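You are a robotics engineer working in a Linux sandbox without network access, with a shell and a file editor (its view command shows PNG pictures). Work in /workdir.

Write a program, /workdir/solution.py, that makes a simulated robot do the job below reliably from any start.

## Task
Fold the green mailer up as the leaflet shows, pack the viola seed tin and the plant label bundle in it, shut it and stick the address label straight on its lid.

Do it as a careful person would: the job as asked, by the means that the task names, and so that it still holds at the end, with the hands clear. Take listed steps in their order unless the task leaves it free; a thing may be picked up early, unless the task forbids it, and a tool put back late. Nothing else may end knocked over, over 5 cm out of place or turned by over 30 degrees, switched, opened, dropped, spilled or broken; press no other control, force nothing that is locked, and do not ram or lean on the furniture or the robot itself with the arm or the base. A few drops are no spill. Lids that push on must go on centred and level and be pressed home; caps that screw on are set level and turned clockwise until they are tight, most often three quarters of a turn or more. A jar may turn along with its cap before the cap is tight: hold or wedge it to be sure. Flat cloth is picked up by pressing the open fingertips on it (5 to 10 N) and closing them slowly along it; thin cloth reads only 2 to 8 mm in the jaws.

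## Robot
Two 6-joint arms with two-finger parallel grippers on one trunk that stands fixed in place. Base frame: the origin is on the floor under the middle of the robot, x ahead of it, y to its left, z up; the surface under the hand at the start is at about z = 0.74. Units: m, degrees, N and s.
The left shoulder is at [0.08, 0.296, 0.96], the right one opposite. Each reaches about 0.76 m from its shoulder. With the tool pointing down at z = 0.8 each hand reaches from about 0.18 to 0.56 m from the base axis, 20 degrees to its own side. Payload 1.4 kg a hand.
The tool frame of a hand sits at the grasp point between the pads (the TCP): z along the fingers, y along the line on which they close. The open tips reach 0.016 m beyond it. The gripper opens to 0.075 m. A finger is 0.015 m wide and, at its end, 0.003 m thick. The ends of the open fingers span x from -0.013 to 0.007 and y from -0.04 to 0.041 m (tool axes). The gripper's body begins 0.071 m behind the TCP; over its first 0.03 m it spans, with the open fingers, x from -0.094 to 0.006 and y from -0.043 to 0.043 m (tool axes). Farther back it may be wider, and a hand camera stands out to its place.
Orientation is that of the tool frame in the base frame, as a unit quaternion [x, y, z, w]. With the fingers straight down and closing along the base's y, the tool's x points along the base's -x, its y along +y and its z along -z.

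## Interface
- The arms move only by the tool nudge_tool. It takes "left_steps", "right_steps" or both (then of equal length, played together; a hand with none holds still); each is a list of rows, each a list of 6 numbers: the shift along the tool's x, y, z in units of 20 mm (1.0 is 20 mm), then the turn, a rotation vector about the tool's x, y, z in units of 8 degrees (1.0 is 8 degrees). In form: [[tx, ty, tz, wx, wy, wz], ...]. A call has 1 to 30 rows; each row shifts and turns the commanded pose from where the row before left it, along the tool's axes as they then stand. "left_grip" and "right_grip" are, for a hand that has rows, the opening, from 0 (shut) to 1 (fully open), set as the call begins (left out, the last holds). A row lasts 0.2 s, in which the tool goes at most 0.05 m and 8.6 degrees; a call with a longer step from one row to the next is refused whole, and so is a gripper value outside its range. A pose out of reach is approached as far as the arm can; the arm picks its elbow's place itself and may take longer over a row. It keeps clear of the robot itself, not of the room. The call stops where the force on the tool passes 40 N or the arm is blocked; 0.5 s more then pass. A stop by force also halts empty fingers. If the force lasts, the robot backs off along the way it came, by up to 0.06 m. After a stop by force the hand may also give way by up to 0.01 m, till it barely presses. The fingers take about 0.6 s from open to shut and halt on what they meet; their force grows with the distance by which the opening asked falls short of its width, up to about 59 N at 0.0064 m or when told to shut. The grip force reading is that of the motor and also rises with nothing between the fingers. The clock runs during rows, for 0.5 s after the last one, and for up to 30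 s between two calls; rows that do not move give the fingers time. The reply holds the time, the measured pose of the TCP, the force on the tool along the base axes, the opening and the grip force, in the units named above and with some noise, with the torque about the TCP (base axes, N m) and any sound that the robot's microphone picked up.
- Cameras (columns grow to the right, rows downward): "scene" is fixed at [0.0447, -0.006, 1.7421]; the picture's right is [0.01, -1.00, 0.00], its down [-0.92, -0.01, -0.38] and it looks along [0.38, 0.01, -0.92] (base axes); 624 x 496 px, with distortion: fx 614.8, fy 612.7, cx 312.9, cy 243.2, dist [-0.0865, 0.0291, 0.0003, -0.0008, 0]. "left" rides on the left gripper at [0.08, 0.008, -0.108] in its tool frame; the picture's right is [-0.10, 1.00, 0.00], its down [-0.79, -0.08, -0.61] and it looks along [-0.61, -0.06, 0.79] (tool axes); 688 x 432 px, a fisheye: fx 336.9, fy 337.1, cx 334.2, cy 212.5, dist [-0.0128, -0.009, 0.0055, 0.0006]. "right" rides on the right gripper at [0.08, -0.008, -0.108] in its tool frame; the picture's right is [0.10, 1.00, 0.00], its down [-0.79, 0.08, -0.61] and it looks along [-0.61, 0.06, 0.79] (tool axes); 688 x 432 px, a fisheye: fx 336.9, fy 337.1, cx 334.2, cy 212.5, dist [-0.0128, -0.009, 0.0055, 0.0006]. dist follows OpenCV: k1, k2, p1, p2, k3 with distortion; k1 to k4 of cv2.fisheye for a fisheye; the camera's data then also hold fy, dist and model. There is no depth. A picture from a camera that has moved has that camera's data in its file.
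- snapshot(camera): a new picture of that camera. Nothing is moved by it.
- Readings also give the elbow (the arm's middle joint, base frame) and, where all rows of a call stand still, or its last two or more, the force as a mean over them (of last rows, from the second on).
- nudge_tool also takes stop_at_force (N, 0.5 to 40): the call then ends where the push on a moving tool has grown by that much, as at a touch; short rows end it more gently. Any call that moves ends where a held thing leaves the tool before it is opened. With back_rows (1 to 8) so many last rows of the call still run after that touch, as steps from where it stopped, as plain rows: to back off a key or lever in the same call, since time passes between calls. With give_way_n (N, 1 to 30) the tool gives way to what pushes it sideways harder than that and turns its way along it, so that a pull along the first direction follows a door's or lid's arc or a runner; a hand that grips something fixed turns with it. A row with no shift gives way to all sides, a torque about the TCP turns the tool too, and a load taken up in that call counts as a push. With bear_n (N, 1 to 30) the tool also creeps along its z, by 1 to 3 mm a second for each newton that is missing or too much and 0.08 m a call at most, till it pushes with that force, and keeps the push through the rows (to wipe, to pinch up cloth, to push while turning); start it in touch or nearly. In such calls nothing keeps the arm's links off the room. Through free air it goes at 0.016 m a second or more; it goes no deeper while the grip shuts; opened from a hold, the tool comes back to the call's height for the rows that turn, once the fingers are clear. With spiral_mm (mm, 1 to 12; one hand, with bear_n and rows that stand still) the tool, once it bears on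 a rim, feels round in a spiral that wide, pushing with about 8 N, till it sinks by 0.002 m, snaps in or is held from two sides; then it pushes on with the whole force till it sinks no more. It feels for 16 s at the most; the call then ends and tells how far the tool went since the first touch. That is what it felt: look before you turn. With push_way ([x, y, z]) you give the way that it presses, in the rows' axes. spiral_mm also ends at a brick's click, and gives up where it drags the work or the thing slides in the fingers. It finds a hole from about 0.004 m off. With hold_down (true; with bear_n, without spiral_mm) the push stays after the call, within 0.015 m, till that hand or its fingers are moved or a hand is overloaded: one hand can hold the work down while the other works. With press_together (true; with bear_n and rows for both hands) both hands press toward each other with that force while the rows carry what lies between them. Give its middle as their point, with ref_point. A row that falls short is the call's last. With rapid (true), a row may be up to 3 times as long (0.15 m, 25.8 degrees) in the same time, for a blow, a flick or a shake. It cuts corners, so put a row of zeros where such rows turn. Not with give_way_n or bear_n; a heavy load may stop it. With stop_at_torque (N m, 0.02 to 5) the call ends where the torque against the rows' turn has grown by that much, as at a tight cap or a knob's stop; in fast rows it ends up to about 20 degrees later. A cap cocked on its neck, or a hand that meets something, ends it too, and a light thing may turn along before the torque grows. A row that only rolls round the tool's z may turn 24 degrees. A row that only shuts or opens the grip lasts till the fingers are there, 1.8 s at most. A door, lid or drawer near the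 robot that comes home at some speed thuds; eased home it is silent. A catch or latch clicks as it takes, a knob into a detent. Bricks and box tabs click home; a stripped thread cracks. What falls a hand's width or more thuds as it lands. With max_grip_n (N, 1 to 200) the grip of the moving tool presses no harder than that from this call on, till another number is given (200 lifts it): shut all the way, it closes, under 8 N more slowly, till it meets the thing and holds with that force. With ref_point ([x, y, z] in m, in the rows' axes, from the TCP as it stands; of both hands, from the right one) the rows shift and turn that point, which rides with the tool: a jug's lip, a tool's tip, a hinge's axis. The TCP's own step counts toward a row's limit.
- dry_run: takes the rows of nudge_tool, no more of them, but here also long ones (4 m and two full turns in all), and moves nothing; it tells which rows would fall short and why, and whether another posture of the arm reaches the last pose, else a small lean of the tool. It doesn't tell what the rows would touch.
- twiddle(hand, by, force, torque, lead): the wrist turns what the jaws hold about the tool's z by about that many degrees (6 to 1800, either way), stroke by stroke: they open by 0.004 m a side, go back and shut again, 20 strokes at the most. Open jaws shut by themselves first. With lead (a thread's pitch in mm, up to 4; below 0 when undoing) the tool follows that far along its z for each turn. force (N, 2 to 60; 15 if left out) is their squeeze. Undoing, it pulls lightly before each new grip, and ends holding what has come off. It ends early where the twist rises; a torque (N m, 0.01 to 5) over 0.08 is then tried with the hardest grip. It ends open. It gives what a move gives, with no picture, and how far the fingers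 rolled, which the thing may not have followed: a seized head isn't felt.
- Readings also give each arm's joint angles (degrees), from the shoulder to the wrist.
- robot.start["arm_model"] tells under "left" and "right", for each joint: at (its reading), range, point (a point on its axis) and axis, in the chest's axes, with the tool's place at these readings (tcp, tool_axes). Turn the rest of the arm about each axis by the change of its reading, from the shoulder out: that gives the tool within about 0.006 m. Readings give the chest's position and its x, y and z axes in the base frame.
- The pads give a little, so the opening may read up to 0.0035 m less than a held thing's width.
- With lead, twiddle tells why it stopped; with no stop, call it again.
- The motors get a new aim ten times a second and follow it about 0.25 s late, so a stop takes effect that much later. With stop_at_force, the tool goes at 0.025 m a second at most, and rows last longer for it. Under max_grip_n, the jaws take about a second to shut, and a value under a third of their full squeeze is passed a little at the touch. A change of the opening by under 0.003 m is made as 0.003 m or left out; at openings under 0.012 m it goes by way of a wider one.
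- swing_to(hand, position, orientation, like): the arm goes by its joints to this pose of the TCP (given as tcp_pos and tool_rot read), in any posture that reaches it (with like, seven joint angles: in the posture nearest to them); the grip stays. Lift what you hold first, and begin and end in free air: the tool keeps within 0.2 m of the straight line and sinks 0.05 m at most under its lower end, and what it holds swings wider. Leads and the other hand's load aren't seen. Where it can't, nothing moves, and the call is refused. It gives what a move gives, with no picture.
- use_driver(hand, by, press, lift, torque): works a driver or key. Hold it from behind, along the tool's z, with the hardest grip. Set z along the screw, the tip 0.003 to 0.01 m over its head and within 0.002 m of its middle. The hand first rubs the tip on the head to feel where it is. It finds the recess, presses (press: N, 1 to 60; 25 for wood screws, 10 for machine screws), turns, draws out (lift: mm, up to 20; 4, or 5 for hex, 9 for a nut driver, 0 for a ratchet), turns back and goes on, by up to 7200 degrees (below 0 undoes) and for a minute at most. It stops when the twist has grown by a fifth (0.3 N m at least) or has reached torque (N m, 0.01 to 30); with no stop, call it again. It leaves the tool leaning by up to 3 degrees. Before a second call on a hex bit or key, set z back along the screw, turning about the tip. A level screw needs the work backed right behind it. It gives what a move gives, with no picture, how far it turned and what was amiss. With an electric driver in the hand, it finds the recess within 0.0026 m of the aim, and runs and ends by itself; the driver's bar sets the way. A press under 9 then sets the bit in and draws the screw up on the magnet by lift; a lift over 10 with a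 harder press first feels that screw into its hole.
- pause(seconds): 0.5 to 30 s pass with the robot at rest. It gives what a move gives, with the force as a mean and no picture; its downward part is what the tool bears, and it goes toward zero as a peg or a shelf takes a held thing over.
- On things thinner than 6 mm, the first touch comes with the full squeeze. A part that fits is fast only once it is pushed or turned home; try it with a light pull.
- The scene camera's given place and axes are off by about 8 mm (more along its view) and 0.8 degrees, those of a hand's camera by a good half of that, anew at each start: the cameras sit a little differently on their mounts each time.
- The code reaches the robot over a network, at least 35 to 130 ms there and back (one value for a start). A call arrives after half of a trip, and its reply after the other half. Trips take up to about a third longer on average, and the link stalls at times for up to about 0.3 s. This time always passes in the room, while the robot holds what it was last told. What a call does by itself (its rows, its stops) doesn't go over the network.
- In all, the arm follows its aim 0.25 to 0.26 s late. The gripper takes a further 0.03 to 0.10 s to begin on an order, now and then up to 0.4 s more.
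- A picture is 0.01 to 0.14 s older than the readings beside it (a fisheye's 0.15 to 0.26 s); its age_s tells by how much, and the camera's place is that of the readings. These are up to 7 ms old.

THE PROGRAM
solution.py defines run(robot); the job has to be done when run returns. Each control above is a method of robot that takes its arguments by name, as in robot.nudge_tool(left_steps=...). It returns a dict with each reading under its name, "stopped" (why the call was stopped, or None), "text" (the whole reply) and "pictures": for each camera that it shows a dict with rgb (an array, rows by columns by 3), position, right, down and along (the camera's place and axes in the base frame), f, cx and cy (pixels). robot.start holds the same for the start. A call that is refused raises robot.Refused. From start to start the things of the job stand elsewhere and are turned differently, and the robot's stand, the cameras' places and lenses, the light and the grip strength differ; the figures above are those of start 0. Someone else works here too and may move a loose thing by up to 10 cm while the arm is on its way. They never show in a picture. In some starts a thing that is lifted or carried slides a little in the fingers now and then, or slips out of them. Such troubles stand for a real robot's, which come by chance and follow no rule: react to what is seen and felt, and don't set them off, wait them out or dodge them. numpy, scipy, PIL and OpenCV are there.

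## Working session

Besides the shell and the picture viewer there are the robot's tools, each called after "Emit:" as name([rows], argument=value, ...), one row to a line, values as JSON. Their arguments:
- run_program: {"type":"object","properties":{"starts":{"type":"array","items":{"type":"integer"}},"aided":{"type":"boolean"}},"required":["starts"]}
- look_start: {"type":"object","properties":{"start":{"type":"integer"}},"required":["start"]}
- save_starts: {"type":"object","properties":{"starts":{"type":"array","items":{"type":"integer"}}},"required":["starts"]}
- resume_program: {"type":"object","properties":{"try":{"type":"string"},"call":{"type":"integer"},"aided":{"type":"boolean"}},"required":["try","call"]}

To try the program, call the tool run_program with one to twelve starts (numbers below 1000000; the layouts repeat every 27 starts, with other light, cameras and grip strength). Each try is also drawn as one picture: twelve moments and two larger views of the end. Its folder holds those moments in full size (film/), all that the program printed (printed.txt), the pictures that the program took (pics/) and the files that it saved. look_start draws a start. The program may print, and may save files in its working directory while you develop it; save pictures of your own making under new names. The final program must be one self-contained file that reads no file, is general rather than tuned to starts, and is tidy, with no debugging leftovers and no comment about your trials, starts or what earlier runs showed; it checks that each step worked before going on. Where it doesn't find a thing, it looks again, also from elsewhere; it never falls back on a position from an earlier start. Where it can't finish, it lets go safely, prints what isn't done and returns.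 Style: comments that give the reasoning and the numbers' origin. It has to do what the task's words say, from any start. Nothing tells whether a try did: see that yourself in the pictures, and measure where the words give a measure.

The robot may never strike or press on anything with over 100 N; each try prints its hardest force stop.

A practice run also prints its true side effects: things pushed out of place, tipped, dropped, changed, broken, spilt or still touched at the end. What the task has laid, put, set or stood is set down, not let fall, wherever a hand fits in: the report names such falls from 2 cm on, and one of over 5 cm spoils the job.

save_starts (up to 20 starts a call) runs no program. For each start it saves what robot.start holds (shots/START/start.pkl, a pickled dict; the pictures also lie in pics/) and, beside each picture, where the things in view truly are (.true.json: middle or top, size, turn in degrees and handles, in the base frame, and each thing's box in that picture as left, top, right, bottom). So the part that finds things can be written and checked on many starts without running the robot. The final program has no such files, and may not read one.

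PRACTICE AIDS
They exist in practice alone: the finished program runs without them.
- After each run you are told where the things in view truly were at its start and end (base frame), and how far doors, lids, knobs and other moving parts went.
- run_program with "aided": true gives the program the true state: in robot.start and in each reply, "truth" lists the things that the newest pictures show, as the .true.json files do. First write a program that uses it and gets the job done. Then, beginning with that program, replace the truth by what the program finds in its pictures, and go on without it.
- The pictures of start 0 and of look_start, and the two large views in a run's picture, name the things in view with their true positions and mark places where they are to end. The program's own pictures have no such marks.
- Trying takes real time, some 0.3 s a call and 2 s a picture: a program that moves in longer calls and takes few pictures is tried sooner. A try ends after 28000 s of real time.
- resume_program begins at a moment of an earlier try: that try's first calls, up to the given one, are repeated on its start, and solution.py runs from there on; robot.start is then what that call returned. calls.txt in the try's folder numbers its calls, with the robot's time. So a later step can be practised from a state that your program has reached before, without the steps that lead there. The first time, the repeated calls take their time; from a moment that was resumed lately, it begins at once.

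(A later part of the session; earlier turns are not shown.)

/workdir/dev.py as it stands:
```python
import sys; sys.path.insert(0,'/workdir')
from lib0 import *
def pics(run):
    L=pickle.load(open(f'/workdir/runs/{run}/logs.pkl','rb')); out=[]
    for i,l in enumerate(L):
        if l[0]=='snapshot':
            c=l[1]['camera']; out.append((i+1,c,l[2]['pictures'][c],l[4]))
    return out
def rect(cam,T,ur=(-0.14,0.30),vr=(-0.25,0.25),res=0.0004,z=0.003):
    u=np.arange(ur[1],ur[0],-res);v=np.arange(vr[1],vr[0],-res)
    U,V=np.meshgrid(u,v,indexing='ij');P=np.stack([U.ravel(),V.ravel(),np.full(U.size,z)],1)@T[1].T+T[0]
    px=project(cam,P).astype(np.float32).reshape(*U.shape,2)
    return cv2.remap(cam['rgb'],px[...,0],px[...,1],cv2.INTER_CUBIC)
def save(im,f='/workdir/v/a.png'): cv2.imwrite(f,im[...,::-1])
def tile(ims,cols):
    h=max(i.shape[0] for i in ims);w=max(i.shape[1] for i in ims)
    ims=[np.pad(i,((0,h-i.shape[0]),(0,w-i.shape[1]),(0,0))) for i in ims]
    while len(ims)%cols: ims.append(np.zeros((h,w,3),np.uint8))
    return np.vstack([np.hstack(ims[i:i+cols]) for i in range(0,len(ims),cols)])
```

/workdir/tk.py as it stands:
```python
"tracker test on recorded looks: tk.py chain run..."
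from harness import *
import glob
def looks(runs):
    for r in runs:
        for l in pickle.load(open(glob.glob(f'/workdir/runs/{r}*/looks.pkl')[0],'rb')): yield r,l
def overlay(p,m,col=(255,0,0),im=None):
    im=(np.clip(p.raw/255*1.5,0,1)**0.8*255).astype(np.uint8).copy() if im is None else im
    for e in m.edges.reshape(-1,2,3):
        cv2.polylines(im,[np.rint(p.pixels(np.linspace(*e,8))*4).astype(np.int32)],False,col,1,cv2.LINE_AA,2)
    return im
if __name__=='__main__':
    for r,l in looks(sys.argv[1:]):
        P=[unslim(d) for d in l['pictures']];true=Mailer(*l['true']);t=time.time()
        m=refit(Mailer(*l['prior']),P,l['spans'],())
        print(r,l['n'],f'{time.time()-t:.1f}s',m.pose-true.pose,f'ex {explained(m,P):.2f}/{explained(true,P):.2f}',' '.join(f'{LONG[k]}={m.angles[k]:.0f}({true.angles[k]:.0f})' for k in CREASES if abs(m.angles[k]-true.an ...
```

```bash
cd /workdir && cat br.sh lg.sh fm.py && cut -c1-170 runs/098_start0/log.txt | head -70
```

```text
# br.sh run...: plans, troubles and odd looks only
for d in $(for r in "$@"; do ls -d /workdir/runs/$r*; done); do echo "# $(basename $d) $(grep '^==' $d/log.txt | tail -1 | cut -c4-60)"; grep -E "TROUBLE|plan|Error|thud|ex 0|score|FINAL" $d/log.txt | sed -E 's/ +/ /g; s/\. / /g; s/\.\]/]/g; s/\[ /[/g; s/While trying to //' | cut -c1-150; done
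# lg.sh run [from-step]: the log without the noise
cat /workdir/runs/$1*/log.txt | awk -v s="== s${2:-0} " 'BEGIN{p=(s=="== s0 ")} index($0,s)==1{p=1} p' | sed -E 's/ +/ /g; s/\. / /g; s/\.\]/]/g; s/\[ /[/g' | cut -c1-${3:-170}
"fm.py run:film-index ...: tile film frames"
import sys,glob
from dev import *
ims=[]
for a in sys.argv[1:]:
    r,i=a.split(':');d=glob.glob(f'/workdir/runs/{r}')[0];ims.append(cv2.imread(sorted(glob.glob(d+'/film/*.png'))[int(i)])[:,70:570,::-1])
save(tile(ims,3))
== s1 lift the back wall call 59 clock 82.1
   plan [262.  28.   6.] Lchest=9 Rchest=10
   plan -> [330.  30.  12.]
66 LOOK [326  30  11] 
70 LOOK [325  31  11] 
74   edge3  | d [ 1. -1.] 0 L[189  97  12][-4 -1  0]g75.0 R[146  40   4][-4 -2  1]g29.8
77   prised llw=90 | d [ 1. -1.] 0 L[188  46  66][ -5 -16   4]g75.0 R[146  40   4][-4 -1  1]g29.8
80 LOOK [327  31  11] fw=-3 llw=45
85 LOOK [328  31  11] lbe=3 rbe=3
89   pinched llw=37 lbe=0 rbe=0 fw=0 | d [-1. -0.] 0 L[170  98  14][0 0 0]g2.6 R[ 1 45 -1][-3  0 -4]g0.0
91   top llw=6 bw=93 | d [-1. -0.] 0 L[ 39 106 112][ 0  4 -5]g2.6 R[ 1 45 -1][-3  0 -4]g0.0
99 LOOK [327  30  11] bw=49 llw=30
== s2 fold the back wall call 99 clock 165.6
   plan [327.  30.  11.] Lchest=5 Rj5=5 Rchest=5
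   plan -> [410.  45. -12.]
106 LOOK [402  50  -6] bw=44
110 LOOK [403  48  -6] 
114   pinched bw=38 | d [-0.  2.] 0 L[  8 143   1][-2  1 -2]g0.0 R[129 100  86][-1  0 -3]g0.0
114 TROUBLE While trying to fold the back wall: the right jaws shut on 0.0 mm.
129 LOOK [402  51  -6] lwt=3
   plan [402.  51.  -6.] Rmotor=6
   plan -> [400.  45. -12.]
136 LOOK [400  47  -9] 
140 LOOK [401  45  -9] 
144   pinched  | d [-0.  2.] 0 L[  7 144   1][-1  2 -2]g0.0 R[140  99  79][ 2  0 -4]g0.0
144 TROUBLE While trying to fold the back wall: the right jaws shut on 0.0 mm.
159 LOOK [401  49  -9] 
   plan [401.  49.  -9.] card=2
163 LOOK [402  47  -9] 
167   pinched  | d [-0.  2.] 0 L[  7 144   1][-2  2 -2]g0.0 R[142  98  82][ 2 -1  1]g0.0
167 TROUBLE While trying to fold the back wall: the right jaws shut on 0.0 mm.
```

```bash
cd /workdir && sh br.sh 098_start1 098_start2; sh lg.sh 098_start2 6 150 | head -75
```

```text
# 098_start1 s2 fold the back wall call 93 clock 147.8
 plan [341 -104 -15] Lj2=11 Lj3=2 Lj5=3 Lmotor=18 Rchest=3
 plan -> [420 -75 20]
108 TROUBLE fold the back wall: the left jaws shut on 0.0 mm.
 plan [407 -79 11] Lmotor=9
 plan -> [410 -120 20]
138 TROUBLE fold the back wall: the left jaws shut on 0.0 mm.
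161 TROUBLE fold the back wall: the left jaws shut on 0.0 mm.
# 098_start2 s7 fold the other side wall call 312 clock 638.2
 plan [365 -37 12] Lchest=14
 plan -> [400 -15 8]
 plan [401 -17 10] Lj5=2 Lchest=3
 plan -> [360 -90 -12]
 plan [380 -86 -9] Rchest=7 Rroom=10
 plan -> [400 -30 0]
 plan [410 -34 -1] Lroom=11
 plan -> [400 -60 4]
 plan [410 -60 6] Rroom=21
 plan -> [390 90 -4]
375 TROUBLE fold the other side wall: the right wall sprang open again.
 plan [401 108 2] card=2
399 TROUBLE fold the other side wall: the right jaws shut on 0.0 mm.
425 TROUBLE fold the other side wall: the right jaws shut on 0.7 mm.
== s6 fold one side wall call 239 clock 524.3
 plan [410 -34 -1] Lroom=11
 plan -> [400 -60 4]
246 LOOK [404 -62 4] bw=70 lbe=100 lwt=-0 liw=0
250 LOOK [406 -60 4] 
252 seat fw=93 rbe=99 | d [2 1] -1 L[-56 62 49][0 0 3]g0.0 R[4 33 4][-2 -2 1]g40.3
257 pinched fw=87 llw=10 | d [2 1] -1 L[83 104 110][0 2 -4]g2.5 R[5 33 4][-2 -2 1]g40.3
259 seat llw=-8 l=14 bw=89 | d [-0 2] 1 L[43 106 113][8 5 -4]g2.5 R[4 32 4][-2 -2 1]g40.3
264 LOOK [405 -61 6] fw=91 l=7 llw=-3
271 edge9 fw=87 | d [1 2] 0 L[4 185 14][-4 1 0]g75.0 R[4 28 5][-1 -6 2]g40.7
274 prised liw=12 lwt=3 | d [1 2] 0 L[4 123 88][-4 -9 -2]g75.0 R[5 31 5][0 -3 2]g40.4
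277 LOOK [406 -59 6] fw=91 lwt=5 liw=9
281 pinched fw=87 liw=22 lwt=9 low=4 | d [0 1] 0 L[2 193 28][2 1 1]g2.3 R[5 33 5][0 -3 2]g40.4
283 top liw=8 lwt=3 low=80 bw=84 row=3 | d [1 -1] 0 L[3 98 115][3 5 7]g2.3 R[5 32 6][0 -3 3]g40.5
288 LOOK [409 -59 6] fw=90 low=39 row=1 lwt=8
293 LOOK [410 -59 6] l=10
296 arc liw=36 lbe=95 lwt=91 low=90 | d [-2 1] 0 L[4 96 42][1 6 -7]g49.9 R[-2 131 6][0 1 3]g40.1
299 down fw=87 liw=53 lfe=91 lbe=90 lwt=95 | d [-2 2] 0 L[3 76 23][3 -1 6]g36.0 R[-2 131 6][1 1 3]g40.0
301 squeezed liw=110 lwt=70 | d [-1 1] 0 L[5 91 24][5 1 9]g8.5 R[-2 131 6][1 2 3]g40.1
 ! 303 heard: click, click
304 10 liw=100 lwt=81 | d [-1 1] 0 L[4 93 20][4 3 6]g9.3 R[-2 131 6][1 2 3]g40.1
312 LOOK [410 -60 6] fw=91 bw=88
== s7 fold the other side wall call 312 clock 638.2
 plan [410 -60 6] Rroom=21
 plan -> [390 90 -4]
316 pinched fw=88 | d [-1 1] 0 L[-15 91 29][0 1 -1]g8.8
323 LOOK [387 93 -4] POSE [4.8 -1.8 -0 ]
327 pinched | d [-5 -0] 0 L[-13 91 30][2 1 0]g8.8
330 LOOK [389 89 -4] rbe=102 POSE [5.9 -3.7 -0.2]
334 edge3 | d [-6 3] 0 L[-18 95 27][-1 1 -3]g8.9 R[2 183 13][-7 -1 -1]g74.7
337 prised riw=16 rwt=32 row=24 | d [-4 4] 2 L[-18 96 27][0 2 -3]g8.9 R[6 133 88][-2 0 -2]g74.7
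340 LOOK [391 91 -3] fw=91 row=5 rwt=8 riw=3 POSE [6 -2.2 -0.3]
344 pinched fw=88 riw=11 rwt=20 | d [-5 0] 0 L[-17 92 27][0 1 -3]g8.8 R[1 191 27][1 -1 1]g2.3
346 top riw=18 rwt=25 row=48 | d [-3 5] 1 L[-17 94 27][1 3 -3]g9.7 R[2 123 110][2 30 2]g3.1
351 LOOK [394 93 -2] fw=91 row=26 rwt=9 riw=12 POSE [6.4 1.1 0.1]
354 arc riw=9 rbe=98 rwt=83 row=8 | d [1 18] 3 L[-16 107 26][3 17 -4]g8.9 R[12 160 14][8 70 -35]g49.3
357 down riw=5 rwt=147 row=0 | d [1 18] 3 L[-16 107 26][3 17 -4]g8.9 R[9 145 16][9 68 -2]g35.4
359 squeezed rwt=131 row=3 | d [1 18] 3 L[-16 107 26][3 17 -4]g8.9 R[8 130 16][8 40 1]g0.0
362 10 rwt=155 row=-0 | d [1 18] 3 L[-16 107 26][3 17 -4]g8.9 R[1 129 7][1 39 -7]g0.0
364 16 riw=2 rwt=159 | d [1 18] 3 L[-16 107 26][3 17 -4]g8.9 R[0 128 4][0 38 -10]g0.0
366 22 | d [1 18] 3 L[-16 107 26][3 17 -4]g8.9 R[-1 128 2][-1 38 -12]g0.0
375 LOOK [402 107 1] l=7 rfe=94 rbe=102 row=21 rwt=94 POSE [5.9 -3 -0.5]
375 TROUBLE While trying to fold the other side wall: the right wall sprang open again.
388 LOOK [401 108 2] row=18 rwt=102 riw=-4 POSE [4.4 -1.9 -0.1] ERR rwt=102(92) riw=-4(6)
 plan [401 108 2] card=2
392 pinched riw=6 rwt=91 | d [-4 -2] 0 L[-11 88 32][4 -2 2]g8.9
395 LOOK [404 103 2] rbe=104 rwt=102 riw=-4 POSE [6.6 -2.5 -0.3] ERR rwt=102(91) riw=-4(6)
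399 pinched riw=6 rwt=91 | d [-6 2] 0 L[-17 95 29][1 0 -1]g8.8 R[2 191 27][2 -1 0]g0.0
399 TROUBLE While trying to fold the other side wall: the right jaws shut on 0.0 mm.
414 LOOK [402 103 2] rfe=105 rbe=101 rwt=104 riw=-8 POSE [4.6 -1.8 -0.1] ERR rfe=105(95) rwt=104(91) riw=-8(6)
418 pinched riw=6 rwt=91 | d [-5 -2] 0 L[-13 88 31][2 -1 1]g8.8
421 LOOK [405 98 2] rwt=105 riw=-8 POSE [6.6 -2.5 -0.5] ERR rwt=105(91) riw=-8(6)
425 pinched riw=6 rwt=91 rfe=95 | d [-6 3] 0 L[-18 95 29][0 1 -1]g8.8 R[3 192 28][3 -1 1]g0.7
425 TROUBLE While trying to fold the other side wall: the right jaws shut on 0.7 mm.
```

```bash
cd /workdir && ls runs/098_start2/ runs/098_start2/film && ls runs/098_start2/pics | awk -F_ '$1>=340 && $1<=360' && cat tv.py | head -30; cat dev.py | head -40
```

```text
runs/098_start2/:
calls.txt
film
film.png
log.txt
logs.pkl
looks.pkl
pics
printed.txt
s1.ck
s2.ck
s3.ck
s4.ck
s5.ck
s6.ck
s7.ck
solution.py

runs/098_start2/film:
00_0s.png
01_142s.png
02_339s.png
03_517s.png
04_588s.png
05_627s.png
06_678s.png
07_699s.png
08_714s.png
09_749s.png
10_802s.png
11_835s.png
343_scene.json
343_scene.png
348_scene.json
348_scene.png
349_left.json
349_left.png
350_right.json
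350_right.png
354_scene.json
354_scene.png
356_scene.json
356_scene.png
357_right.json
357_right.png
"tv.py run:n ... overlay of tracker (red) on recorded looks"
from tk import *
from dev import save,tile
ims=[]
for a in sys.argv[1:]:
    r,n=a.split(':');l=[l for _,l in looks([r]) if l['n']==int(n)][0]
    P=[unslim(d) for d in l['pictures']];m=Mailer(*l['got']) if 'got' in l else refit(Mailer(*l['prior']),P,l['spans'],())
    for p in P[-3:]:
        im=overlay(p,m);c=np.clip(p.pixels(m.dots()).mean(0),(210,160),(im.shape[1]-210,im.shape[0]-160)).astype(int);ims.append(im[c[1]-160:c[1]+160,c[0]-210:c[0]+210])
save(tile(ims,3))
import sys; sys.path.insert(0,'/workdir')
from lib0 import *
def pics(run):
    L=pickle.load(open(f'/workdir/runs/{run}/logs.pkl','rb')); out=[]
    for i,l in enumerate(L):
        if l[0]=='snapshot':
            c=l[1]['camera']; out.append((i+1,c,l[2]['pictures'][c],l[4]))
    return out
def rect(cam,T,ur=(-0.14,0.30),vr=(-0.25,0.25),res=0.0004,z=0.003):
    u=np.arange(ur[1],ur[0],-res);v=np.arange(vr[1],vr[0],-res)
    U,V=np.meshgrid(u,v,indexing='ij');P=np.stack([U.ravel(),V.ravel(),np.full(U.size,z)],1)@T[1].T+T[0]
    px=project(cam,P).astype(np.float32).reshape(*U.shape,2)
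    return cv2.remap(cam['rgb'],px[...,0],px[...,1],cv2.INTER_CUBIC)
def save(im,f='/workdir/v/a.png'): cv2.imwrite(f,im[...,::-1])
def tile(ims,cols):
    h=max(i.shape[0] for i in ims);w=max(i.shape[1] for i in ims)
    ims=[np.pad(i,((0,h-i.shape[0]),(0,w-i.shape[1]),(0,0))) for i in ims]
    while len(ims)%cols: ims.append(np.zeros((h,w,3),np.uint8))
    return np.vstack([np.hstack(ims[i:i+cols]) for i in range(0,len(ims),cols)])
```

```bash
cd /workdir && cat > pc.py <<'E'
"pc.py run:n[:cam] ... tile the program's pictures nearest to log call n (file numbers are offset), cropped about the mailer"
import sys,glob,re,os
from dev import *
ims=[]
for a in sys.argv[1:]:
    r,n,*c=a.split(':');c=c[0] if c else 'scene'
    d=glob.glob(f'/workdir/runs/{r}*')[0];fs=sorted(glob.glob(f'{d}/pics/*_{c}.png'))
    f=min(fs,key=lambda f:abs(int(os.path.basename(f).split('_')[0])-int(n)-0.4));im=cv2.imread(f)[...,::-1];print(os.path.basename(f),end=' ')
    ims.append(cv2.resize(im[90:450,110:530],None,fx=1.3,fy=1.3,interpolation=cv2.INTER_CUBIC) if c=='scene' else cv2.resize(im,(546,343)))
save(tile(ims,min(3,len(ims))))
E
python pc.py 098_start2:343 098_start2:348 098_start2:354; python fm.py 098_start2:6 098_start2:7 098_start2:8 >/dev/null; cp v/a.png v/b.png; python pc.py 098_start2:343 098_start2:348 098_start2:354; sed -n 340,356p runs/098_start2/calls.txt | cut -c1-150
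```

```text
343_scene.png 348_scene.png 354_scene.png 343_scene.png 348_scene.png 354_scene.png 340 679.5 s snapshot
341 684.0 s nudge_tool
342 685.4 s nudge_tool
343 688.3 s nudge_tool
344 688.4 s snapshot
345 693.5 s nudge_tool
346 693.5 s snapshot
347 694.7 s pause
348 696.6 s nudge_tool
349 698.6 s nudge_tool
350 698.6 s snapshot
351 698.7 s snapshot
352 702.7 s nudge_tool
353 706.0 s nudge_tool
354 706.1 s snapshot
355 707.5 s nudge_tool
356 709.5 s nudge_tool
```

View /workdir/v/b.png

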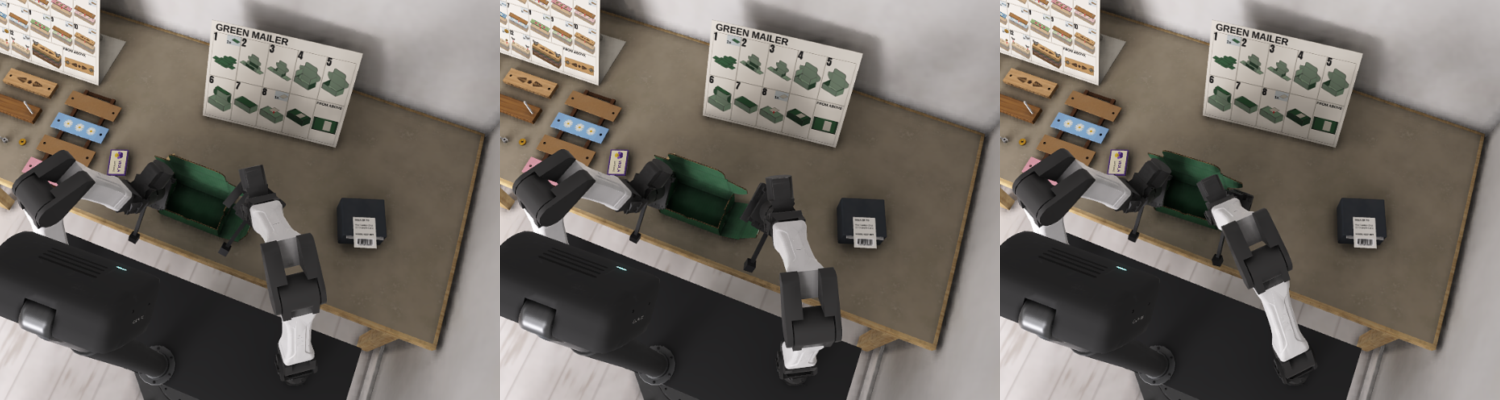

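```bash
cd /workdir && sh br.sh 098_start3 098_start4 098_start5; sh lg.sh 098_start3 3 150 | sed -n 1,16p;  sh lg.sh 098_start3 6 150 | head -32
```

```text
# 098_start3 s6 fold one side wall call 287 clock 652.5
 plan [270 75 8] Lchest=18 Rchest=4
 plan -> [310 45 4]
 plan [308 49 6] Lchest=8 Rchest=20
 plan -> [400 60 -16]
 plan [388 66 -10] Lj5=7 Lroom=9
 plan -> [350 -15 -12]
 plan [360 -9 -12] Lj5=3
142 TROUBLE fold the front wall: a move stopped in row 6 (left hand): the arm was blocked (hand on something outside).
 plan [360 -10 -11] Lj5=3
 plan [369 -9 -12] Rchest=4 Rroom=22
 plan -> [340 105 0] for [370 90 8]
 plan -> [370 90 8]
 plan [371 90 7] Lchest=8
 plan -> [370 30 -16]
 plan [380 35 -14] Rchest=14
 plan -> [390 75 -4] for [430 60 12]
 plan -> [430 60 12]
379 TROUBLE fold one side wall: the left wall sprang open again.
 plan [412 65 22] Rmotor=3
 plan -> [400 75 0]
401 LOOK [395 49 8] bw=73 tf=4 rbe=95 row=4 liw=54 riw=-3 POSE [2.9 5.4 -2.4] ERR lwt=42(32) liw=54(67) ex 0.83
 plan [395 49 8] card=2
431 TROUBLE fold one side wall: the left wall sprang open again.
# 098_start4 s8 pack the seed tin call 435 clock 827.1
 plan [433 -131 -6] card=2 Lj2=22 Rj2=19 Rmotor=3
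 plan -> [390 -30 -16]
81 LOOK [402 -41 -14] rfe=-3 rlw=40 POSE [4.1 -3.2 0 ] ex 0.77
86 LOOK [402 -41 -14] POSE [4.2 -2.8 0 ] ex 0.81
 plan [397 -36 -15] Lj5=2 Lroom=9
 plan -> [440 -15 -4]
179 TROUBLE fold the front wall: a move stopped in row 2 (left hand): the arm was blocked (hand on something outside).
 plan [455 -14 -10] card=5
 plan -> [430 -30 -4]
 plan [441 -28 -4] Lj2=3
 plan [452 -25 -3] Rroom=9
 plan -> [410 30 4]
 plan [413 23 4] card=5 Llid=4
 plan -> [400 -30 12]
458 TROUBLE pack the seed tin: a move fell short.
462 TROUBLE While backing off: a move fell short.
# 098_start5 s7 fold the other side wall call 304 clock 649.7
 plan [418 40 -22] Rroom=10
 plan -> [370 0 12]
 plan [391 7 2] Lj2=14
 plan -> [370 0 12]
 plan [380 -4 9] Lchest=6
 plan -> [410 30 -8]
 plan [427 26 -14] Lroom=7
 plan -> [390 -15 0]
355 TROUBLE fold the other side wall: a move stopped in row 3 (left hand): the force on the tool passed its limit at 41 N (the readings are from after
389 TROUBLE fold the other side wall: a move stopped in row 3 (left hand): the force on the tool passed its limit at 44 N (the readings are from after
423 TROUBLE fold the other side wall: a move stopped in row 3 (left hand): the force on the tool passed its limit at 42 N (the readings are from after
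== s3 fold the front wall call 125 clock 244.0
 plan [388 66 -10] Lj5=7 Lroom=9
 plan -> [350 -15 -12]
132 LOOK [360 -9 -12] bw=83 tf=3
 plan [360 -9 -12] Lj5=3
136 LOOK [361 -8 -12] bw=78 lbe=-14
140 edge3 | d [0 -1] 0 L[-65 102 10][-3 0 -1]g74.9 R[16 40 3][-1 -2 0]g74.9
 ! 142 stopped in row 6 (left hand): the arm was blocked (hand on something outside); the commanded pose is now the measured one
142 TROUBLE While trying to fold the front wall: a move stopped in row 6 (left hand): the arm was blocked (hand on something outside).
157 LOOK [360 -10 -11] lfe=5
 plan [360 -10 -11] Lj5=3
161 LOOK [361 -10 -11] 
165 edge3 | d [0 -1] 0 L[-63 102 10][-1 -1 -1]g74.9 R[15 40 4][-2 -1 1]g74.9
 ! 167 left hand out of reach, approached as far as the arm can: row 4 (row 4: the arm would meet the other arm; short by 0.004 m and 1.0
 ! 168 left hand out of reach, approached as far as the arm can: row 1 (row 1: the arm would meet the other arm; short by 0.007 m and 1.0
 ! 169 left hand out of reach, approached as far as the arm can: row 1 (row 1: the arm would meet the other arm; short by 0.01 m and 2.0 
== s6 fold one side wall call 287 clock 652.5
 plan [380 35 -14] Rchest=14
 plan -> [390 75 -4] for [430 60 12]
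294 LOOK [394 76 -6] fw=72 bw=71 lbe=97
 plan -> [430 60 12]
301 LOOK [430 55 10] 
305 LOOK [431 57 11] bw=74
307 seat lfe=94 fw=93 | d [2 -1] -1 L[-56 65 49][0 3 2]g0.0 R[8 34 6][1 -1 3]g41.0
312 pinched tf=0 llw=8 fw=89 | d [3 -2] -1 L[78 103 115][2 1 -1]g2.3 R[9 34 6][2 -1 3]g41.0
314 seat l=17 llw=-8 bw=86 | d [-0 -1] 1 L[45 106 117][10 5 0]g2.3 R[8 33 6][1 -2 3]g41.0
319 LOOK [431 58 12] fw=92 l=8 llw=11
323 edge3 lwt=-0 fw=89 | d [-0 -2] 0 L[4 183 14][-5 0 0]g74.9 R[7 34 6][2 -2 3]g41.3
326 prised lbe=94 lwt=7 | d [-0 -2] 0 L[5 122 94][-3 -10 4]g74.9 R[7 34 6][2 -2 3]g41.3
329 LOOK [431 57 12] fw=92 lbe=97 liw=3
333 edge3 lbe=94 fw=89 | d [0 -1] 0 L[-2 183 14][-5 -1 0]g74.9 R[8 33 7][2 -3 4]g41.3
336 prised low=31 lwt=24 liw=16 | d [1 -2] 0 L[-3 128 88][-6 -4 -2]g74.9 R[8 33 6][3 -2 3]g41.0
339 LOOK [431 57 12] fw=92 lbe=98 low=9 lwt=11 liw=3
343 pinched lbe=94 low=4 lwt=17 fw=88 liw=14 | d [0 0] 0 L[-2 191 29][-2 -1 3]g2.3 R[8 32 6][3 -3 3]g41.0
345 top llw=74 low=80 bw=64 lwt=10 liw=5 | d [0 1] 0 L[0 96 106][0 4 -2]g2.3 R[8 32 7][3 -4 4]g41.0
350 LOOK [434 58 13] fw=91 bw=81 l=-9 tf=-4 llw=19 rlw=-14 low=38 lwt=12 ERR bw=81(67) l=-9(8)
355 LOOK [434 59 13] bw=68 l=7 lbe=97 llw=29
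358 arc lbe=100 low=91 lwt=65 liw=38 | d [-1 -0] 0 L[7 90 53][4 0 4]g49.9 R[3 132 9][3 1 6]g41.0
361 down lbe=93 lwt=49 fw=88 liw=95 | d [-1 -0] 0 L[8 74 31][9 -3 14]g36.3 R[3 132 9][3 1 6]g41.0
363 squeezed lbe=90 lfe=90 lwt=54 liw=125 | d [-1 -0] 0 L[10 88 31][10 -2 16]g8.2 R[3 132 9][3 1 6]g41.0
366 10 lwt=46 liw=111 | d [-1 -0] 0 L[9 82 29][9 -8 15]g22.6 R[3 132 9][4 1 6]g41.0
368 16 | d [-1 -0] 0 L[6 83 24][6 -7 10]g23.4 R[3 132 9][4 1 6]g41.0
370 22 | d [-1 -0] 0 L[4 85 15][4 -5 1]g25.0 R[3 132 9][4 1 6]g41.0
379 LOOK [411 66 21] tf=-1 lfe=98 lbe=99 rbe=96 low=51 lwt=37 rwt=3 liw=64 ERR lbe=99(84)
379 TROUBLE While trying to fold one side wall: the left wall sprang open again.
394 LOOK [412 65 22] lfe=93 lbe=84 rbe=99 lwt=43 liw=58 ERR lwt=43(32) liw=58(68)
 plan [412 65 22] Rmotor=3
 plan -> [400 75 0]
```

```bash
cd /workdir && sh lg.sh 098_start4 3 150 | sed -n 1,16p;  sh lg.sh 098_start4 8 150 | head -32; sh lg.sh 098_start5 7 150 | head -22
```

```text
== s3 fold the front wall call 119 clock 227.6
 plan [397 -36 -15] Lj5=2 Lroom=9
 plan -> [440 -15 -4]
126 LOOK [445 -14 -5] bw=84 lbe=-14
130 LOOK [446 -15 -5] bw=78
137 edge9 | d [-2 2] 0 L[13 36 1][-3 -6 -2]g74.9 R[-64 100 11][-2 -2 0]g74.9
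 ! 139 right hand out of reach, approached as far as the arm can: row 2 (row 2: the arm would meet the other arm; short by 0.015 m and 1.
 ! 140 right hand out of reach, approached as far as the arm can: row 1 (row 1: the arm would meet the other arm; short by 0.019 m and 1.
 ! 141 right hand out of reach, approached as far as the arm can: row 1 (row 1: the arm would meet the other arm; short by 0.02 m and 1.0
 ! 142 right hand out of reach, approached as far as the arm can: row 1 (row 1: the arm would meet the other arm; short by 0.021 m and 1.
 ! 143 right hand out of reach, approached as far as the arm can: row 1 (row 1: the arm would meet the other arm; short by 0.021 m and 2.
 ! 144 right hand out of reach, approached as far as the arm can: row 1 (row 1: the arm would meet the other arm; short by 0.021 m and 4.
 ! 145 right hand out of reach, approached as far as the arm can: row 1 (row 1: the arm would meet the other arm; short by 0.02 m and 5.0
 ! 146 right hand out of reach, approached as far as the arm can: row 1 (row 1: the arm would meet the other arm; short by 0.019 m and 5.
 ! 147 right hand out of reach, approached as far as the arm can: row 1 (row 1: the arm would meet the other arm; short by 0.017 m and 6.
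 ! 148 right hand out of reach, approached as far as the arm can: row 1 (row 1: the arm would meet the other arm; short by 0.014 m and 6.
== s8 pack the seed tin call 435 clock 827.1
 plan [413 23 4] card=5 Llid=4
 plan -> [400 -30 12]
439 pinched fw=89 | d [-2 -1] 0 L[-15 89 29][0 0 -1]g8.7
446 LOOK [400 -29 12] fw=92
451 gripped tf=-0 fw=89 | d [-2 1] 0 L[-9 258 6][0 0 -1]g54.3 R[-19 136 118][2 0 -2]g30.0
455 above | d [-2 1] 0 L[-2 -10 83][1 0 -4]g54.3 R[-18 136 118][2 1 -2]g30.0
 ! 456 left hand out of reach, approached as far as the arm can: row 3 (row 3: the arm would meet the other arm; short by 0.006 m and 0.0
 ! 457 left hand out of reach, approached as far as the arm can: row 1 (row 1: the arm would meet the other arm; short by 0.015 m and 0.0
 ! 458 left hand out of reach, approached as far as the arm can: row 1 (row 1: the arm would meet the other arm; short by 0.026 m and 0.0
458 TROUBLE While trying to pack the seed tin: a move fell short.
 ! 460 right hand out of reach, approached as far as the arm can: row 3 (row 3: the arm would meet the other arm; short by 0.005 m and 0.
 ! 461 right hand out of reach, approached as far as the arm can: row 1 (row 1: the arm would meet the other arm; short by 0.017 m and 0.
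 ! 462 right hand out of reach, approached as far as the arm can: row 1 (row 1: the arm would meet the other arm; short by 0.028 m and 0.
462 TROUBLE While backing off: a move fell short.
== s7 fold the other side wall call 304 clock 649.7
 plan [427 26 -14] Lroom=7
 plan -> [390 -15 0]
308 pinched | d [-1 2] 0 R[-14 90 29][1 1 -1]g8.8
315 LOOK [389 -15 0] 
319 pinched | d [-1 3] 0 R[-16 89 29][-1 -1 -1]g8.8
322 LOOK [390 -11 0] lbe=103
326 edge3 lfe=93 | d [-0 -2] -1 L[5 183 12][-4 -1 -2]g75.1 R[-20 91 26][-4 -3 -4]g8.8
329 prised llw=34 lwt=34 liw=18 low=14 | d [1 -4] -2 L[9 143 85][0 11 -5]g74.8 R[-19 94 25][-2 0 -5]g8.8
332 LOOK [393 -13 -2] l=3 lfe=101 llw=26 low=1 lwt=10 liw=6
336 pinched lfe=93 lwt=20 liw=12 | d [-1 0] 0 L[-1 193 28][-1 0 1]g2.4 R[-18 91 25][-2 -2 -5]g8.8
338 top llw=67 lwt=15 liw=5 low=74 | d [1 -1] -1 L[0 101 110][0 8 2]g2.4 R[-18 91 25][-2 -2 -5]g8.8
343 LOOK [397 -13 -2] lfe=101 llw=30 low=36 lwt=12 liw=8
346 arc llw=87 lfe=96 lbe=97 liw=-9 low=91 | d [5 -5] -5 L[18 112 59][15 22 9]g50.0 R[-20 93 25][0 0 -5]g8.8
349 down llw=155 lfe=102 lwt=35 lbe=103 liw=-4 | d [12 -14] -6 L[23 92 67][24 15 50]g35.0 R[-16 100 25][3 8 -5]g8.8
351 squeezed llw=146 lfe=99 lwt=26 lbe=99 liw=-1 | d [12 -14] -7 L[35 77 71][35 -13 56]g0.0 R[-16 100 25][3 8 -5]g8.8
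354 10 lwt=31 liw=-6 | d [12 -14] -7 L[31 79 63][31 -11 49]g0.0 R[-16 100 25][4 7 -5]g8.8
 ! 355 stopped in row 3 (left hand): the force on the tool passed its limit at 41 N (the readings are from after the stop); the commanded
355 TROUBLE While trying to fold the other side wall: a move stopped in row 3 (left hand): the force on the tool passed its limit at 41 N (the reading
370 LOOK [404 -17 -5] llw=88 low=50 lwt=11 liw=7
374 pinched llw=84 lwt=16 liw=1 | d [-0 2] 0 R[-15 89 30][0 0 0]g8.8
377 LOOK [407 -15 -6] lfe=96 lwt=11 liw=7 ERR liw=7(1)
```

```bash
cd /workdir && cat geo2.py cmd.py tk.py | cut -c1-220; cat src/1_base.py | sed -n 1,189p
```

```text
"dev: clearance and reach of key poses, with the program's own kinematics"
import sys;sys.path.insert(0,'/workdir')
from main import *
import pickle
np.set_printoptions(suppress=True,linewidth=200,precision=1)
S18=pickle.load(open('/workdir/shots/18/start.pkl','rb'));ARM={h:Arm(h,S18) for h in('left','right')};LA,RA=ARM.values()
ls=np.linspace
def handpts(gap):
    F=[]
    for d in ls(0,87,15):
        th=np.interp(d,[0,20,40,60,70,87],[3,7,12,20,23,23])
        for sg in(1,-1):
            for x in ls(5,-10-65*d/87,2+int(d/10)):
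                for t in(0,th): F.append([x,sg*(gap/2+t),16-d,0])
    F=np.array(F);out={'tip':F[F[:,2]>0],'finger':F[F[:,2]<=0]}
    out['body']=np.c_[grid(ls(-94,6,9),ls(-45,45,9),[-71,-86,-101,-115]),np.zeros(324)]
    out['wrist']=np.array([[-44,0,z,32] for z in(-130,-150,-170,-190)],float)
    out['cam']=np.array([[88,0,-118,25]]+[[x,0,-120,7] for x in(10,25,40,55)],float)
    return out
def pdist(P,poly):
    a=np.array(poly,float);d=np.roll(a,-1,0)-a
    t=np.clip(((P[:,None,:2]-a)*d).sum(2)/(d*d).sum(1),0,1);e=np.linalg.norm(P[:,None,:2]-a-t[...,None]*d,axis=2).min(1)
    c=d[:,0]*(P[:,None,1]-a[:,1])-d[:,1]*(P[:,None,0]-a[:,0]);e[(c>=0).all(1)|(c<=0).all(1)]=0
    return np.hypot(e,P[:,2]-1.4)-1.4
def joints(arm,step,frame,tip=TIP):
    o,ax=frame;ax=ax@arm.mirror;tool=ax@step.turn@arm.mirror
    return arm.joints_for(o+ax@step.point-tool@arm.mirror@tip,tool)
def margin(q): return np.degrees(np.minimum(q-JOINT_LOW,JOINT_HIGH-q))
def cloud(arm,step,frame,gap=0,tip=TIP):
    q=joints(arm,step,frame,tip);o,ax=frame;ax=ax@arm.mirror;tool=ax@step.turn@arm.mirror;tcp=o+ax@step.point-tool@arm.mirror@tip
    out={k:np.c_[P[:,:3]@tool.T+tcp,P[:,3]] for k,P in handpts(gap).items()}
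    _,_,Pj,A=linkage(q);Pj=Pj+arm.base
    out['arm']=np.array([[*(Pj[i]+(Pj[i+1]-Pj[i])*t),36] for i in(2,3) for t in ls(0,1,8)])
    out['motor']=np.array([[*(Pj[4]+A[4]*t),30] for t in (30,50,70)])
    return out,q
def clear(C,m,skip=(),lim=8):
    res=[]
    for i,n in enumerate(NAMES):
        t,R=m.shifts[i],m.turns[i]
        if R[2,2]>0.999 and abs(t[2]-740)<0.5: continue
        for k,P in C.items():
            if (k,n) in skip or n in skip: continue
            d=(pdist((P[:,:3]-t)@R,PANELS[n].outline)-P[:,3]).min()
            if d<lim: res.append((round(float(d)),k,n))
    for k,P in C.items():
        d=(P[:,2]-P[:,3]).min()-743
        if k not in('tip','finger') and d<lim: res.append((round(float(d)),k,'table'))
    return sorted(res)
def between(C,D):
    from scipy.spatial.distance import cdist
    a=np.vstack(list(C.values()));b=np.vstack(list(D.values()))
    return (cdist(a[:,:3],b[:,:3])-a[:,3,None]-b[None,:,3]).min()
def body(C):
    P=np.vstack([v for k,v in C.items() if k!='arm'])
    return (np.hypot(np.maximum(P[:,0]-150,0),np.maximum(P[:,2]-880,0))-P[:,3]).min()
def report(tag,arm,step,m,gap=0,tip=TIP,other=None,skip=(),lim=8):
    C,q=cloud(arm,step,m.frame,gap,tip);mg=margin(q)
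    print(tag,f'IK {mg.min():.0f}(j{mg.argmin()}) body {body(C):.0f}','' if other is None else f'other {between(C,other):.0f}',' '.join(f'{k}/{n}:{d}' for d,k,n in clear(C,m,skip,lim)))
    return C
def both(**a): return {**a,**{k+'_r':v for k,v in a.items() if k+'_r' in PANELS}}
TRAY=both(front=88,back=88,front_ear=90,back_ear=90,outer=90,top=82,inner=98,lid=4)
"cmd.py run [from to]: command minus measured pose, rebuilt from the rows"
from harness import *
import glob
def offsets(run):
    L=pickle.load(open(glob.glob(f'/workdir/runs/{run}*/logs.pkl')[0],'rb'));C={}
    for name,k,r,n in L:
        if 'left_tcp_pos' not in r: continue
        M={h:(1000*np.array(r[h+'_tcp_pos']),Rotation.from_quat(r[h+'_tool_rot']).as_matrix()) for h in('left','right')}
        if name=='swing_to': C[k['hand']]=(1000*np.array(k['position']),Rotation.from_quat(k['orientation']).as_matrix())
        before=dict(C)
        for h in C:
            for row in k.get(h+'_steps',[]): p,R=C[h];C[h]=p+R@row[:3]*20,R@rotation(np.radians(row[3:])*8)
        yield n,name,k,r,{h:(C[h][0]-M[h][0],np.degrees(norm(rotvec_of(C[h][1].T@M[h][1])))) for h in C},before
        if r['stopped']: C=M
if __name__=='__main__':
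    if len(sys.argv)>2:
        for n,name,k,r,o,_ in offsets(sys.argv[1]):
            if int(sys.argv[2])<=n<=int(sys.argv[3]): print(n,name,{a[0]:len(b) for a,b in k.items() if 'steps' in a},{h[0]:(v[0].round().tolist(),round(v[1])) for h,v in o.items()},r['left_force'],r['right_force'],r['st
    else:
        print(sorted([(round(norm(o[h][0])),round(o[h][1]),n,h[0]) for n,name,k,r,o,_ in offsets(sys.argv[1]) for h in o if h+'_steps' in k and not r['stopped'] and 'short' not in r['text']])[-8:])
"tracker test on recorded looks: tk.py chain run..."
from harness import *
import glob
def looks(runs):
    for r in runs:
        for l in pickle.load(open(glob.glob(f'/workdir/runs/{r}*/looks.pkl')[0],'rb')): yield r,l
def overlay(p,m,col=(255,0,0),im=None):
    im=(np.clip(p.raw/255*1.5,0,1)**0.8*255).astype(np.uint8).copy() if im is None else im
    for e in m.edges.reshape(-1,2,3):
        cv2.polylines(im,[np.rint(p.pixels(np.linspace(*e,8))*4).astype(np.int32)],False,col,1,cv2.LINE_AA,2)
    return im
if __name__=='__main__':
    for r,l in looks(sys.argv[1:]):
        P=[unslim(d) for d in l['pictures']];true=Mailer(*l['true']);t=time.time()
        m=refit(Mailer(*l['prior']),P,l['spans'],())
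        print(r,l['n'],f'{time.time()-t:.1f}s',m.pose-true.pose,f'ex {explained(m,P):.2f}/{explained(true,P):.2f}',' '.join(f'{LONG[k]}={m.angles[k]:.0f}({true.angles[k]:.0f})' for k in CREASES if abs(m.angles[k]-true.an
"""Fold the green mailer, pack it, shut it and label it.

Lengths are in mm, forces in N and angles in degrees; only joint angles are in radians.

The mailer's frame has its origin under the middle of the floor panel, u toward the lid,
v to the left and z up. Every motion is written once, for the left hand in that frame, and
is mirrored in v for the right hand.
"""
import re
from collections import namedtuple
from copy import copy

import cv2
import numpy as np
from scipy import ndimage
from scipy.optimize import least_squares
from scipy.spatial import KDTree
from scipy.spatial.transform import Rotation

X, Y, Z = np.eye(3)
MIRROR = np.diag([1.0, -1.0, 1.0])
DOWN = np.diag([-1.0, 1.0, -1.0])  # fingers down, closing along v, camera toward the robot
TABLE_Z = 740.0


class Trouble(Exception):
    """A step did not go as meant."""


# ---------------------------------------------------------------------------- geometry

def vec(*values):
    return np.array(values, float)


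def norm(v):
    return np.linalg.norm(v, axis=-1)


def unit(v):
    v = np.asarray(v, float)
    return v / (norm(v)[..., None] + 1e-12)


def rotation(rotvec):
    x, y, z = rotvec
    angle = np.sqrt(x * x + y * y + z * z) + 1e-12
    k = np.array([[0, -z, y], [z, 0, -x], [-y, x, 0]]) / angle
    return np.eye(3) + np.sin(angle) * k + (1 - np.cos(angle)) * k @ k


def rotvec_of(matrix):
    return Rotation.from_matrix(matrix).as_rotvec()


def about(axis, degrees):
    return rotation(axis * np.radians(degrees))


def flat_frame(x, y, yaw, z=TABLE_Z):
    """Origin and axes of something that lies level."""
    return vec(x, y, z), about(Z, yaw)


def grid(*ticks):
    return np.stack(np.meshgrid(*ticks, indexing='ij'), -1).reshape(-1, len(ticks)).astype(float)


def leaning(along_u, along_v, yaw=0):
    """Tool down, turned by yaw, its fingers then swung toward +u and +v by these angles."""
    return rotation(np.radians([along_v, -along_u, 0])) @ about(Z, yaw) @ DOWN


def pointing(fingers, closing):
    """Tool with its fingers along one direction, closing as nearly as can be along the other."""
    z = unit(fingers)
    y = unit(closing - z * (closing @ z))
    return np.stack([np.cross(y, z), y, z], 1)


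# ---------------------------------------------------------------------------- the mailer

THICKNESS = 2.8
FLOOR_U, FLOOR_V = 53.5, 93.3  # the creases round the floor
LID_U, TUCK_U = 114.2, 218.2  # where lid and tuck flap begin
EAR_V, WING_V = 90.0, 81.7  # where ears and lid wings begin
INNER_V, RIM_V = 161.2, 219.0  # where the inner side wall begins and ends

Panel = namedtuple('Panel', 'parent crease outward outline')


def build_panels():
    """The flat blank, as measured in rectified pictures. The right half's names end in _r."""
    def whole(*left):
        return list(left) + [(u, -v) for u, v in reversed(left)]

    panels = {
        'floor': Panel(None, None, None, whole((FLOOR_U, FLOOR_V), (-FLOOR_U, FLOOR_V))),
        'front': Panel('floor', -FLOOR_U * X, -X, whole((-FLOOR_U, EAR_V), (-113.5, EAR_V))),
        'back': Panel('floor', FLOOR_U * X, X, whole((LID_U, EAR_V), (FLOOR_U, EAR_V))),
        'lid': Panel('back', LID_U * X, X, whole((TUCK_U, WING_V), (LID_U, WING_V))),
        'tuck': Panel('lid', TUCK_U * X, X, whole((272.4, 58), (267, 72), (254, 77), (TUCK_U, 77))),
    }
    ear = [(56, EAR_V), (111.5, EAR_V), (110, 114), (95.5, 138), (56, 138)]
    sides = {
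        'front_ear': ('front', EAR_V, [(-u, v) for u, v in reversed(ear)]),
        'back_ear': ('back', EAR_V, ear),
        'wing': ('lid', WING_V, [(117, WING_V), (210.5, WING_V), (192.5, 133.7), (160, 133.7),
                                 (141.5, 120.5), (125, 103.5), (117.5, 90)]),
        'outer': ('floor', FLOOR_V, [(-54.7, FLOOR_V), (54.7, FLOOR_V), (54.7, 154.3), (-54.7, 154.3)]),
        'top': ('outer', 154.3, [(-50.3, 154.3), (50.3, 154.3), (50.3, INNER_V), (-50.3, INNER_V)]),
        'inner': ('top', INNER_V, [(-50.3, INNER_V), (50.3, INNER_V), (47.5, RIM_V), (-47.5, RIM_V)]),
    }
    for name, (parent, v, outline) in sides.items():
        panels[name] = Panel(parent, v * Y, Y, outline)
        panels[name + '_r'] = Panel(parent + '_r' if parent in sides else parent, -v * Y, -Y,
                                    [(a, -b) for a, b in reversed(outline)])
    return panels


PANELS = build_panels()
NAMES = list(PANELS)
CREASES = NAMES[1:]


def lineage(name):
    return [] if name is None else lineage(PANELS[name].parent) + [name]


def folded(name, angles):
    """The shift and turn that take a panel from the flat blank to its folded place."""
    panel = PANELS[name]
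    if panel.parent is None:
        return np.zeros(3), np.eye(3)
    shift, turn = folded(panel.parent, angles)
    hinge = panel.crease + THICKNESS / 2 * Z
    fold = about(vec(panel.outward[1], -panel.outward[0], 0), angles.get(name, 0))
    return shift + turn @ (hinge - fold @ hinge), turn @ fold


def spot(name, u, v, z=THICKNESS / 2, **angles):
    """Where the blank's point (u, v, z) of that panel is at these crease angles."""
    shift, turn = folded(name, angles)
    return shift + turn @ vec(u, v, z)


def facing(name, **angles):
    """The normal of the panel's inner face."""
    return folded(name, angles)[1][:, 2]


def filling(outline, spacing):
    """Evenly spread points inside an outline."""
    corners = np.array(outline, np.float32)
    ticks = [np.arange(low + spacing / 2, high, spacing) for low, high in zip(corners.min(0), corners.max(0))]
    inside = [p for p in grid(*ticks) if cv2.pointPolygonTest(corners, tuple(p), True) > 3]
    return np.array([[*p, THICKNESS / 2] for p in inside]).reshape(-1, 3)


class Mailer:
    """Where the mailer lies and how far each crease is folded."""

    # Every outline is padded to eight edges, so that all panels fit in one array.
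    EDGES = np.array([[[(*p.outline[(i + k) % len(p.outline)], THICKNESS / 2) for k in (0, 1)]
                       for i in range(8)] for p in PANELS.values()])
    DOTS = [filling(p.outline, 16) for p in PANELS.values()]
    CARRIES = {crease: np.array([crease in lineage(name) for name in NAMES]) for crease in CREASES}

    def __init__(self, pose, angles=None):
        self.pose = np.array(pose, float)  # x, y, yaw
        self.angles = {**dict.fromkeys(CREASES, 0.0), **(angles or {})}
        self.frame = origin, axes = flat_frame(*self.pose)
        places = [folded(name, self.angles) for name in NAMES]
        self.shifts = np.array([origin + axes @ shift for shift, _ in places])
        self.turns = np.array([axes @ turn for _, turn in places])
        self.edges = self.shifts[:, None, None] + np.einsum('pij,pekj->peki', self.turns, self.EDGES)

    def with_angles(self, **angles):
        return Mailer(self.pose, {**self.angles, **angles})

    def dots(self):
        return np.vstack([shift + dots @ turn.T for shift, turn, dots in zip(self.shifts, self.turns, self.DOTS)])

    def hinge(self, crease):
        i, panel = NAMES.index(crease), PANELS[crease]
        return (self.shifts[i] + self.turns[i] @ (panel.crease + THICKNESS / 2 * Z),
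                self.turns[i] @ np.cross(panel.outward, Z))
```

```bash
cd /workdir && ls runs | tail -25 | tr '\n' ' '; ls runs/098_start2/pics | head -8 | tr '\n' ' '; ls runs/098_start2/pics/*.png | wc -l; grep -c snapshot runs/098_start2/calls.txt; cat runs/098_start2/pics/343_scene.json; sed -n 1,75p src/2_vision.py
```

```text
089_start18 090_start18 091_start18 092_start0 092_start11 092_start14 092_start15 092_start24 092_start7 093_start18 094_start18 095_start18 096_start18 097_start0 097_start1 097_start2 097_start3 097_start4 097_start5 098_start0 098_start1 098_start2 098_start3 098_start4 098_start5 000_left.json 000_left.png 000_right.json 000_right.png 000_scene.json 000_scene.png 003_scene.json 003_scene.png 170
167
{"position": [-0.0483, -0.2071, 2.0577], "right": [0.3554, -0.9347, 0.0], "down": [-0.8597, -0.3269, -0.3924], "along": [0.3668, 0.1395, -0.9198], "f": 614.8, "cx": 312.9, "cy": 243.2, "fy": 612.7, "dist": [-0.0865, 0.0291, 0.0003, -0.0008, 0], "model": "radial", "age_s": 0.093}# ---------------------------------------------------------------------------- pictures

# Colours are divided by the table's, which takes out the light and the camera's cast. The card
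# then reads as below, and anything grey, such as a hand, as a multiple of (1, 1.08, 1.26).
CARD_COLOUR = vec(0.39, 0.73, 0.60)
EXCESS_GREEN = vec(-0.69, 1, -0.31)  # gives zero on both table and grey, 0.275 on the card


def sample(image, pixels, outside=0.0):
    return ndimage.map_coordinates(image, [pixels[..., 1], pixels[..., 0]], order=1, cval=outside)


def ridges(image, steepness):
    """Edge points to a fraction of a pixel, with the direction in which the image rises."""
    slope = np.stack([cv2.Sobel(image, cv2.CV_32F, *d, scale=1 / 8) for d in ((1, 0), (0, 1))], -1)
    size = norm(slope)
    rows, columns = np.nonzero(size > steepness)
    pixels, uphill, here = np.c_[columns, rows].astype(float), unit(slope[rows, columns]), size[rows, columns]
    before, after = sample(size, pixels - uphill), sample(size, pixels + uphill)
    peak = (here >= before) & (here > after)
    shift = (before - after)[peak] / (before - 2 * here + after)[peak] / 2
    return pixels[peak] + shift[:, None] * uphill[peak], uphill[peak]


class Picture:
    """One picture with its camera's place; eye and axes are corrected by the calibration."""

    def __init__(self, shot, table_colour=None):
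        self.focal, self.middle = vec(shot['f'], shot.get('fy', shot['f'])), vec(shot['cx'], shot['cy'])
        self.fisheye = shot.get('model') == 'fisheye'
        self.lens = np.array(shot.get('dist', np.zeros(5)), float)
        self.eye = 1000 * np.array(shot['position'], float)
        self.axes = Rotation.from_matrix(np.array([shot['right'], shot['down'], shot['along']]).T).as_matrix()
        self.told = self.eye, self.axes
        rgb = cv2.GaussianBlur(shot['rgb'].astype(np.float32), (0, 0), 0.9)
        self.table_colour = self.guess_table_colour(rgb) if table_colour is None else table_colour
        self.rgb = (rgb / self.table_colour).astype(np.float32)
        red, green, blue = np.moveaxis(self.rgb, -1, 0)
        self.excess = (self.rgb @ EXCESS_GREEN).astype(np.float32)
        greenness, blueness = self.excess / (green + 0.08), (blue - red) / (blue + red + 0.05)
        self.card = greenness > 0.17  # half the card's
        self.table = (abs(greenness) < 0.07) & (abs(blueness) < 0.055) & (green > 0.35) & (green < 1.4)
        # Where the mailer surely is not. Pale things count only from a hand: from above they may be an arm.
        self.behind = self.table | ((green > 1.3) & ~self.card & self.fisheye)
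        self.background = cv2.erode(self.behind.astype(np.uint8), np.ones((5, 5), np.uint8))
        # The leaflet's green drawings are small patches of their own.
        labels, sizes = cv2.connectedComponentsWithStats(self.card.astype(np.uint8))[1:3]
        self.mailer = self.card & (sizes[labels, cv2.CC_STAT_AREA] > (1500 if self.fisheye else 700))
        self.outline = None

    @staticmethod
    def guess_table_colour(rgb):
        """The card is green under any cast. It suggests the table's colour, which is then sought nearby."""
        colours = rgb[::3, ::3].reshape(-1, 3) + 1
        card = colours[colours @ EXCESS_GREEN > 0.25 * colours[:, 1] + 3]
        if len(card) < 100:
            raise Trouble('no green card in view')
        guess = np.median(card, 0) / CARD_COLOUR
        for spread in (0.06, 0.04, 0.04):
            ratio = np.log(colours / guess)
            shade = ratio.mean(1)
            near = (abs(shade) < 0.3) & (norm(ratio - shade[:, None]) < spread)
            guess = np.median(colours[near], 0) if near.sum() > 100 else guess
        return guess

    def bend(self, flat):
        """The lens: ideal image coordinates (angles, in a fisheye) to real ones."""
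        r2, k = (flat ** 2).sum(-1, keepdims=True), self.lens
        if self.fisheye:
            return flat * (1 + r2 * (k[0] + r2 * (k[1] + r2 * (k[2] + r2 * k[3]))))
        skew = k[[3, 2]]
        return flat * (1 + r2 * (k[0] + r2 * (k[1] + r2 * k[4])) + 2 * (flat @ skew)[..., None]) + r2 * skew

    def pixels(self, points):
        seen = (points - self.eye) @ self.axes
```

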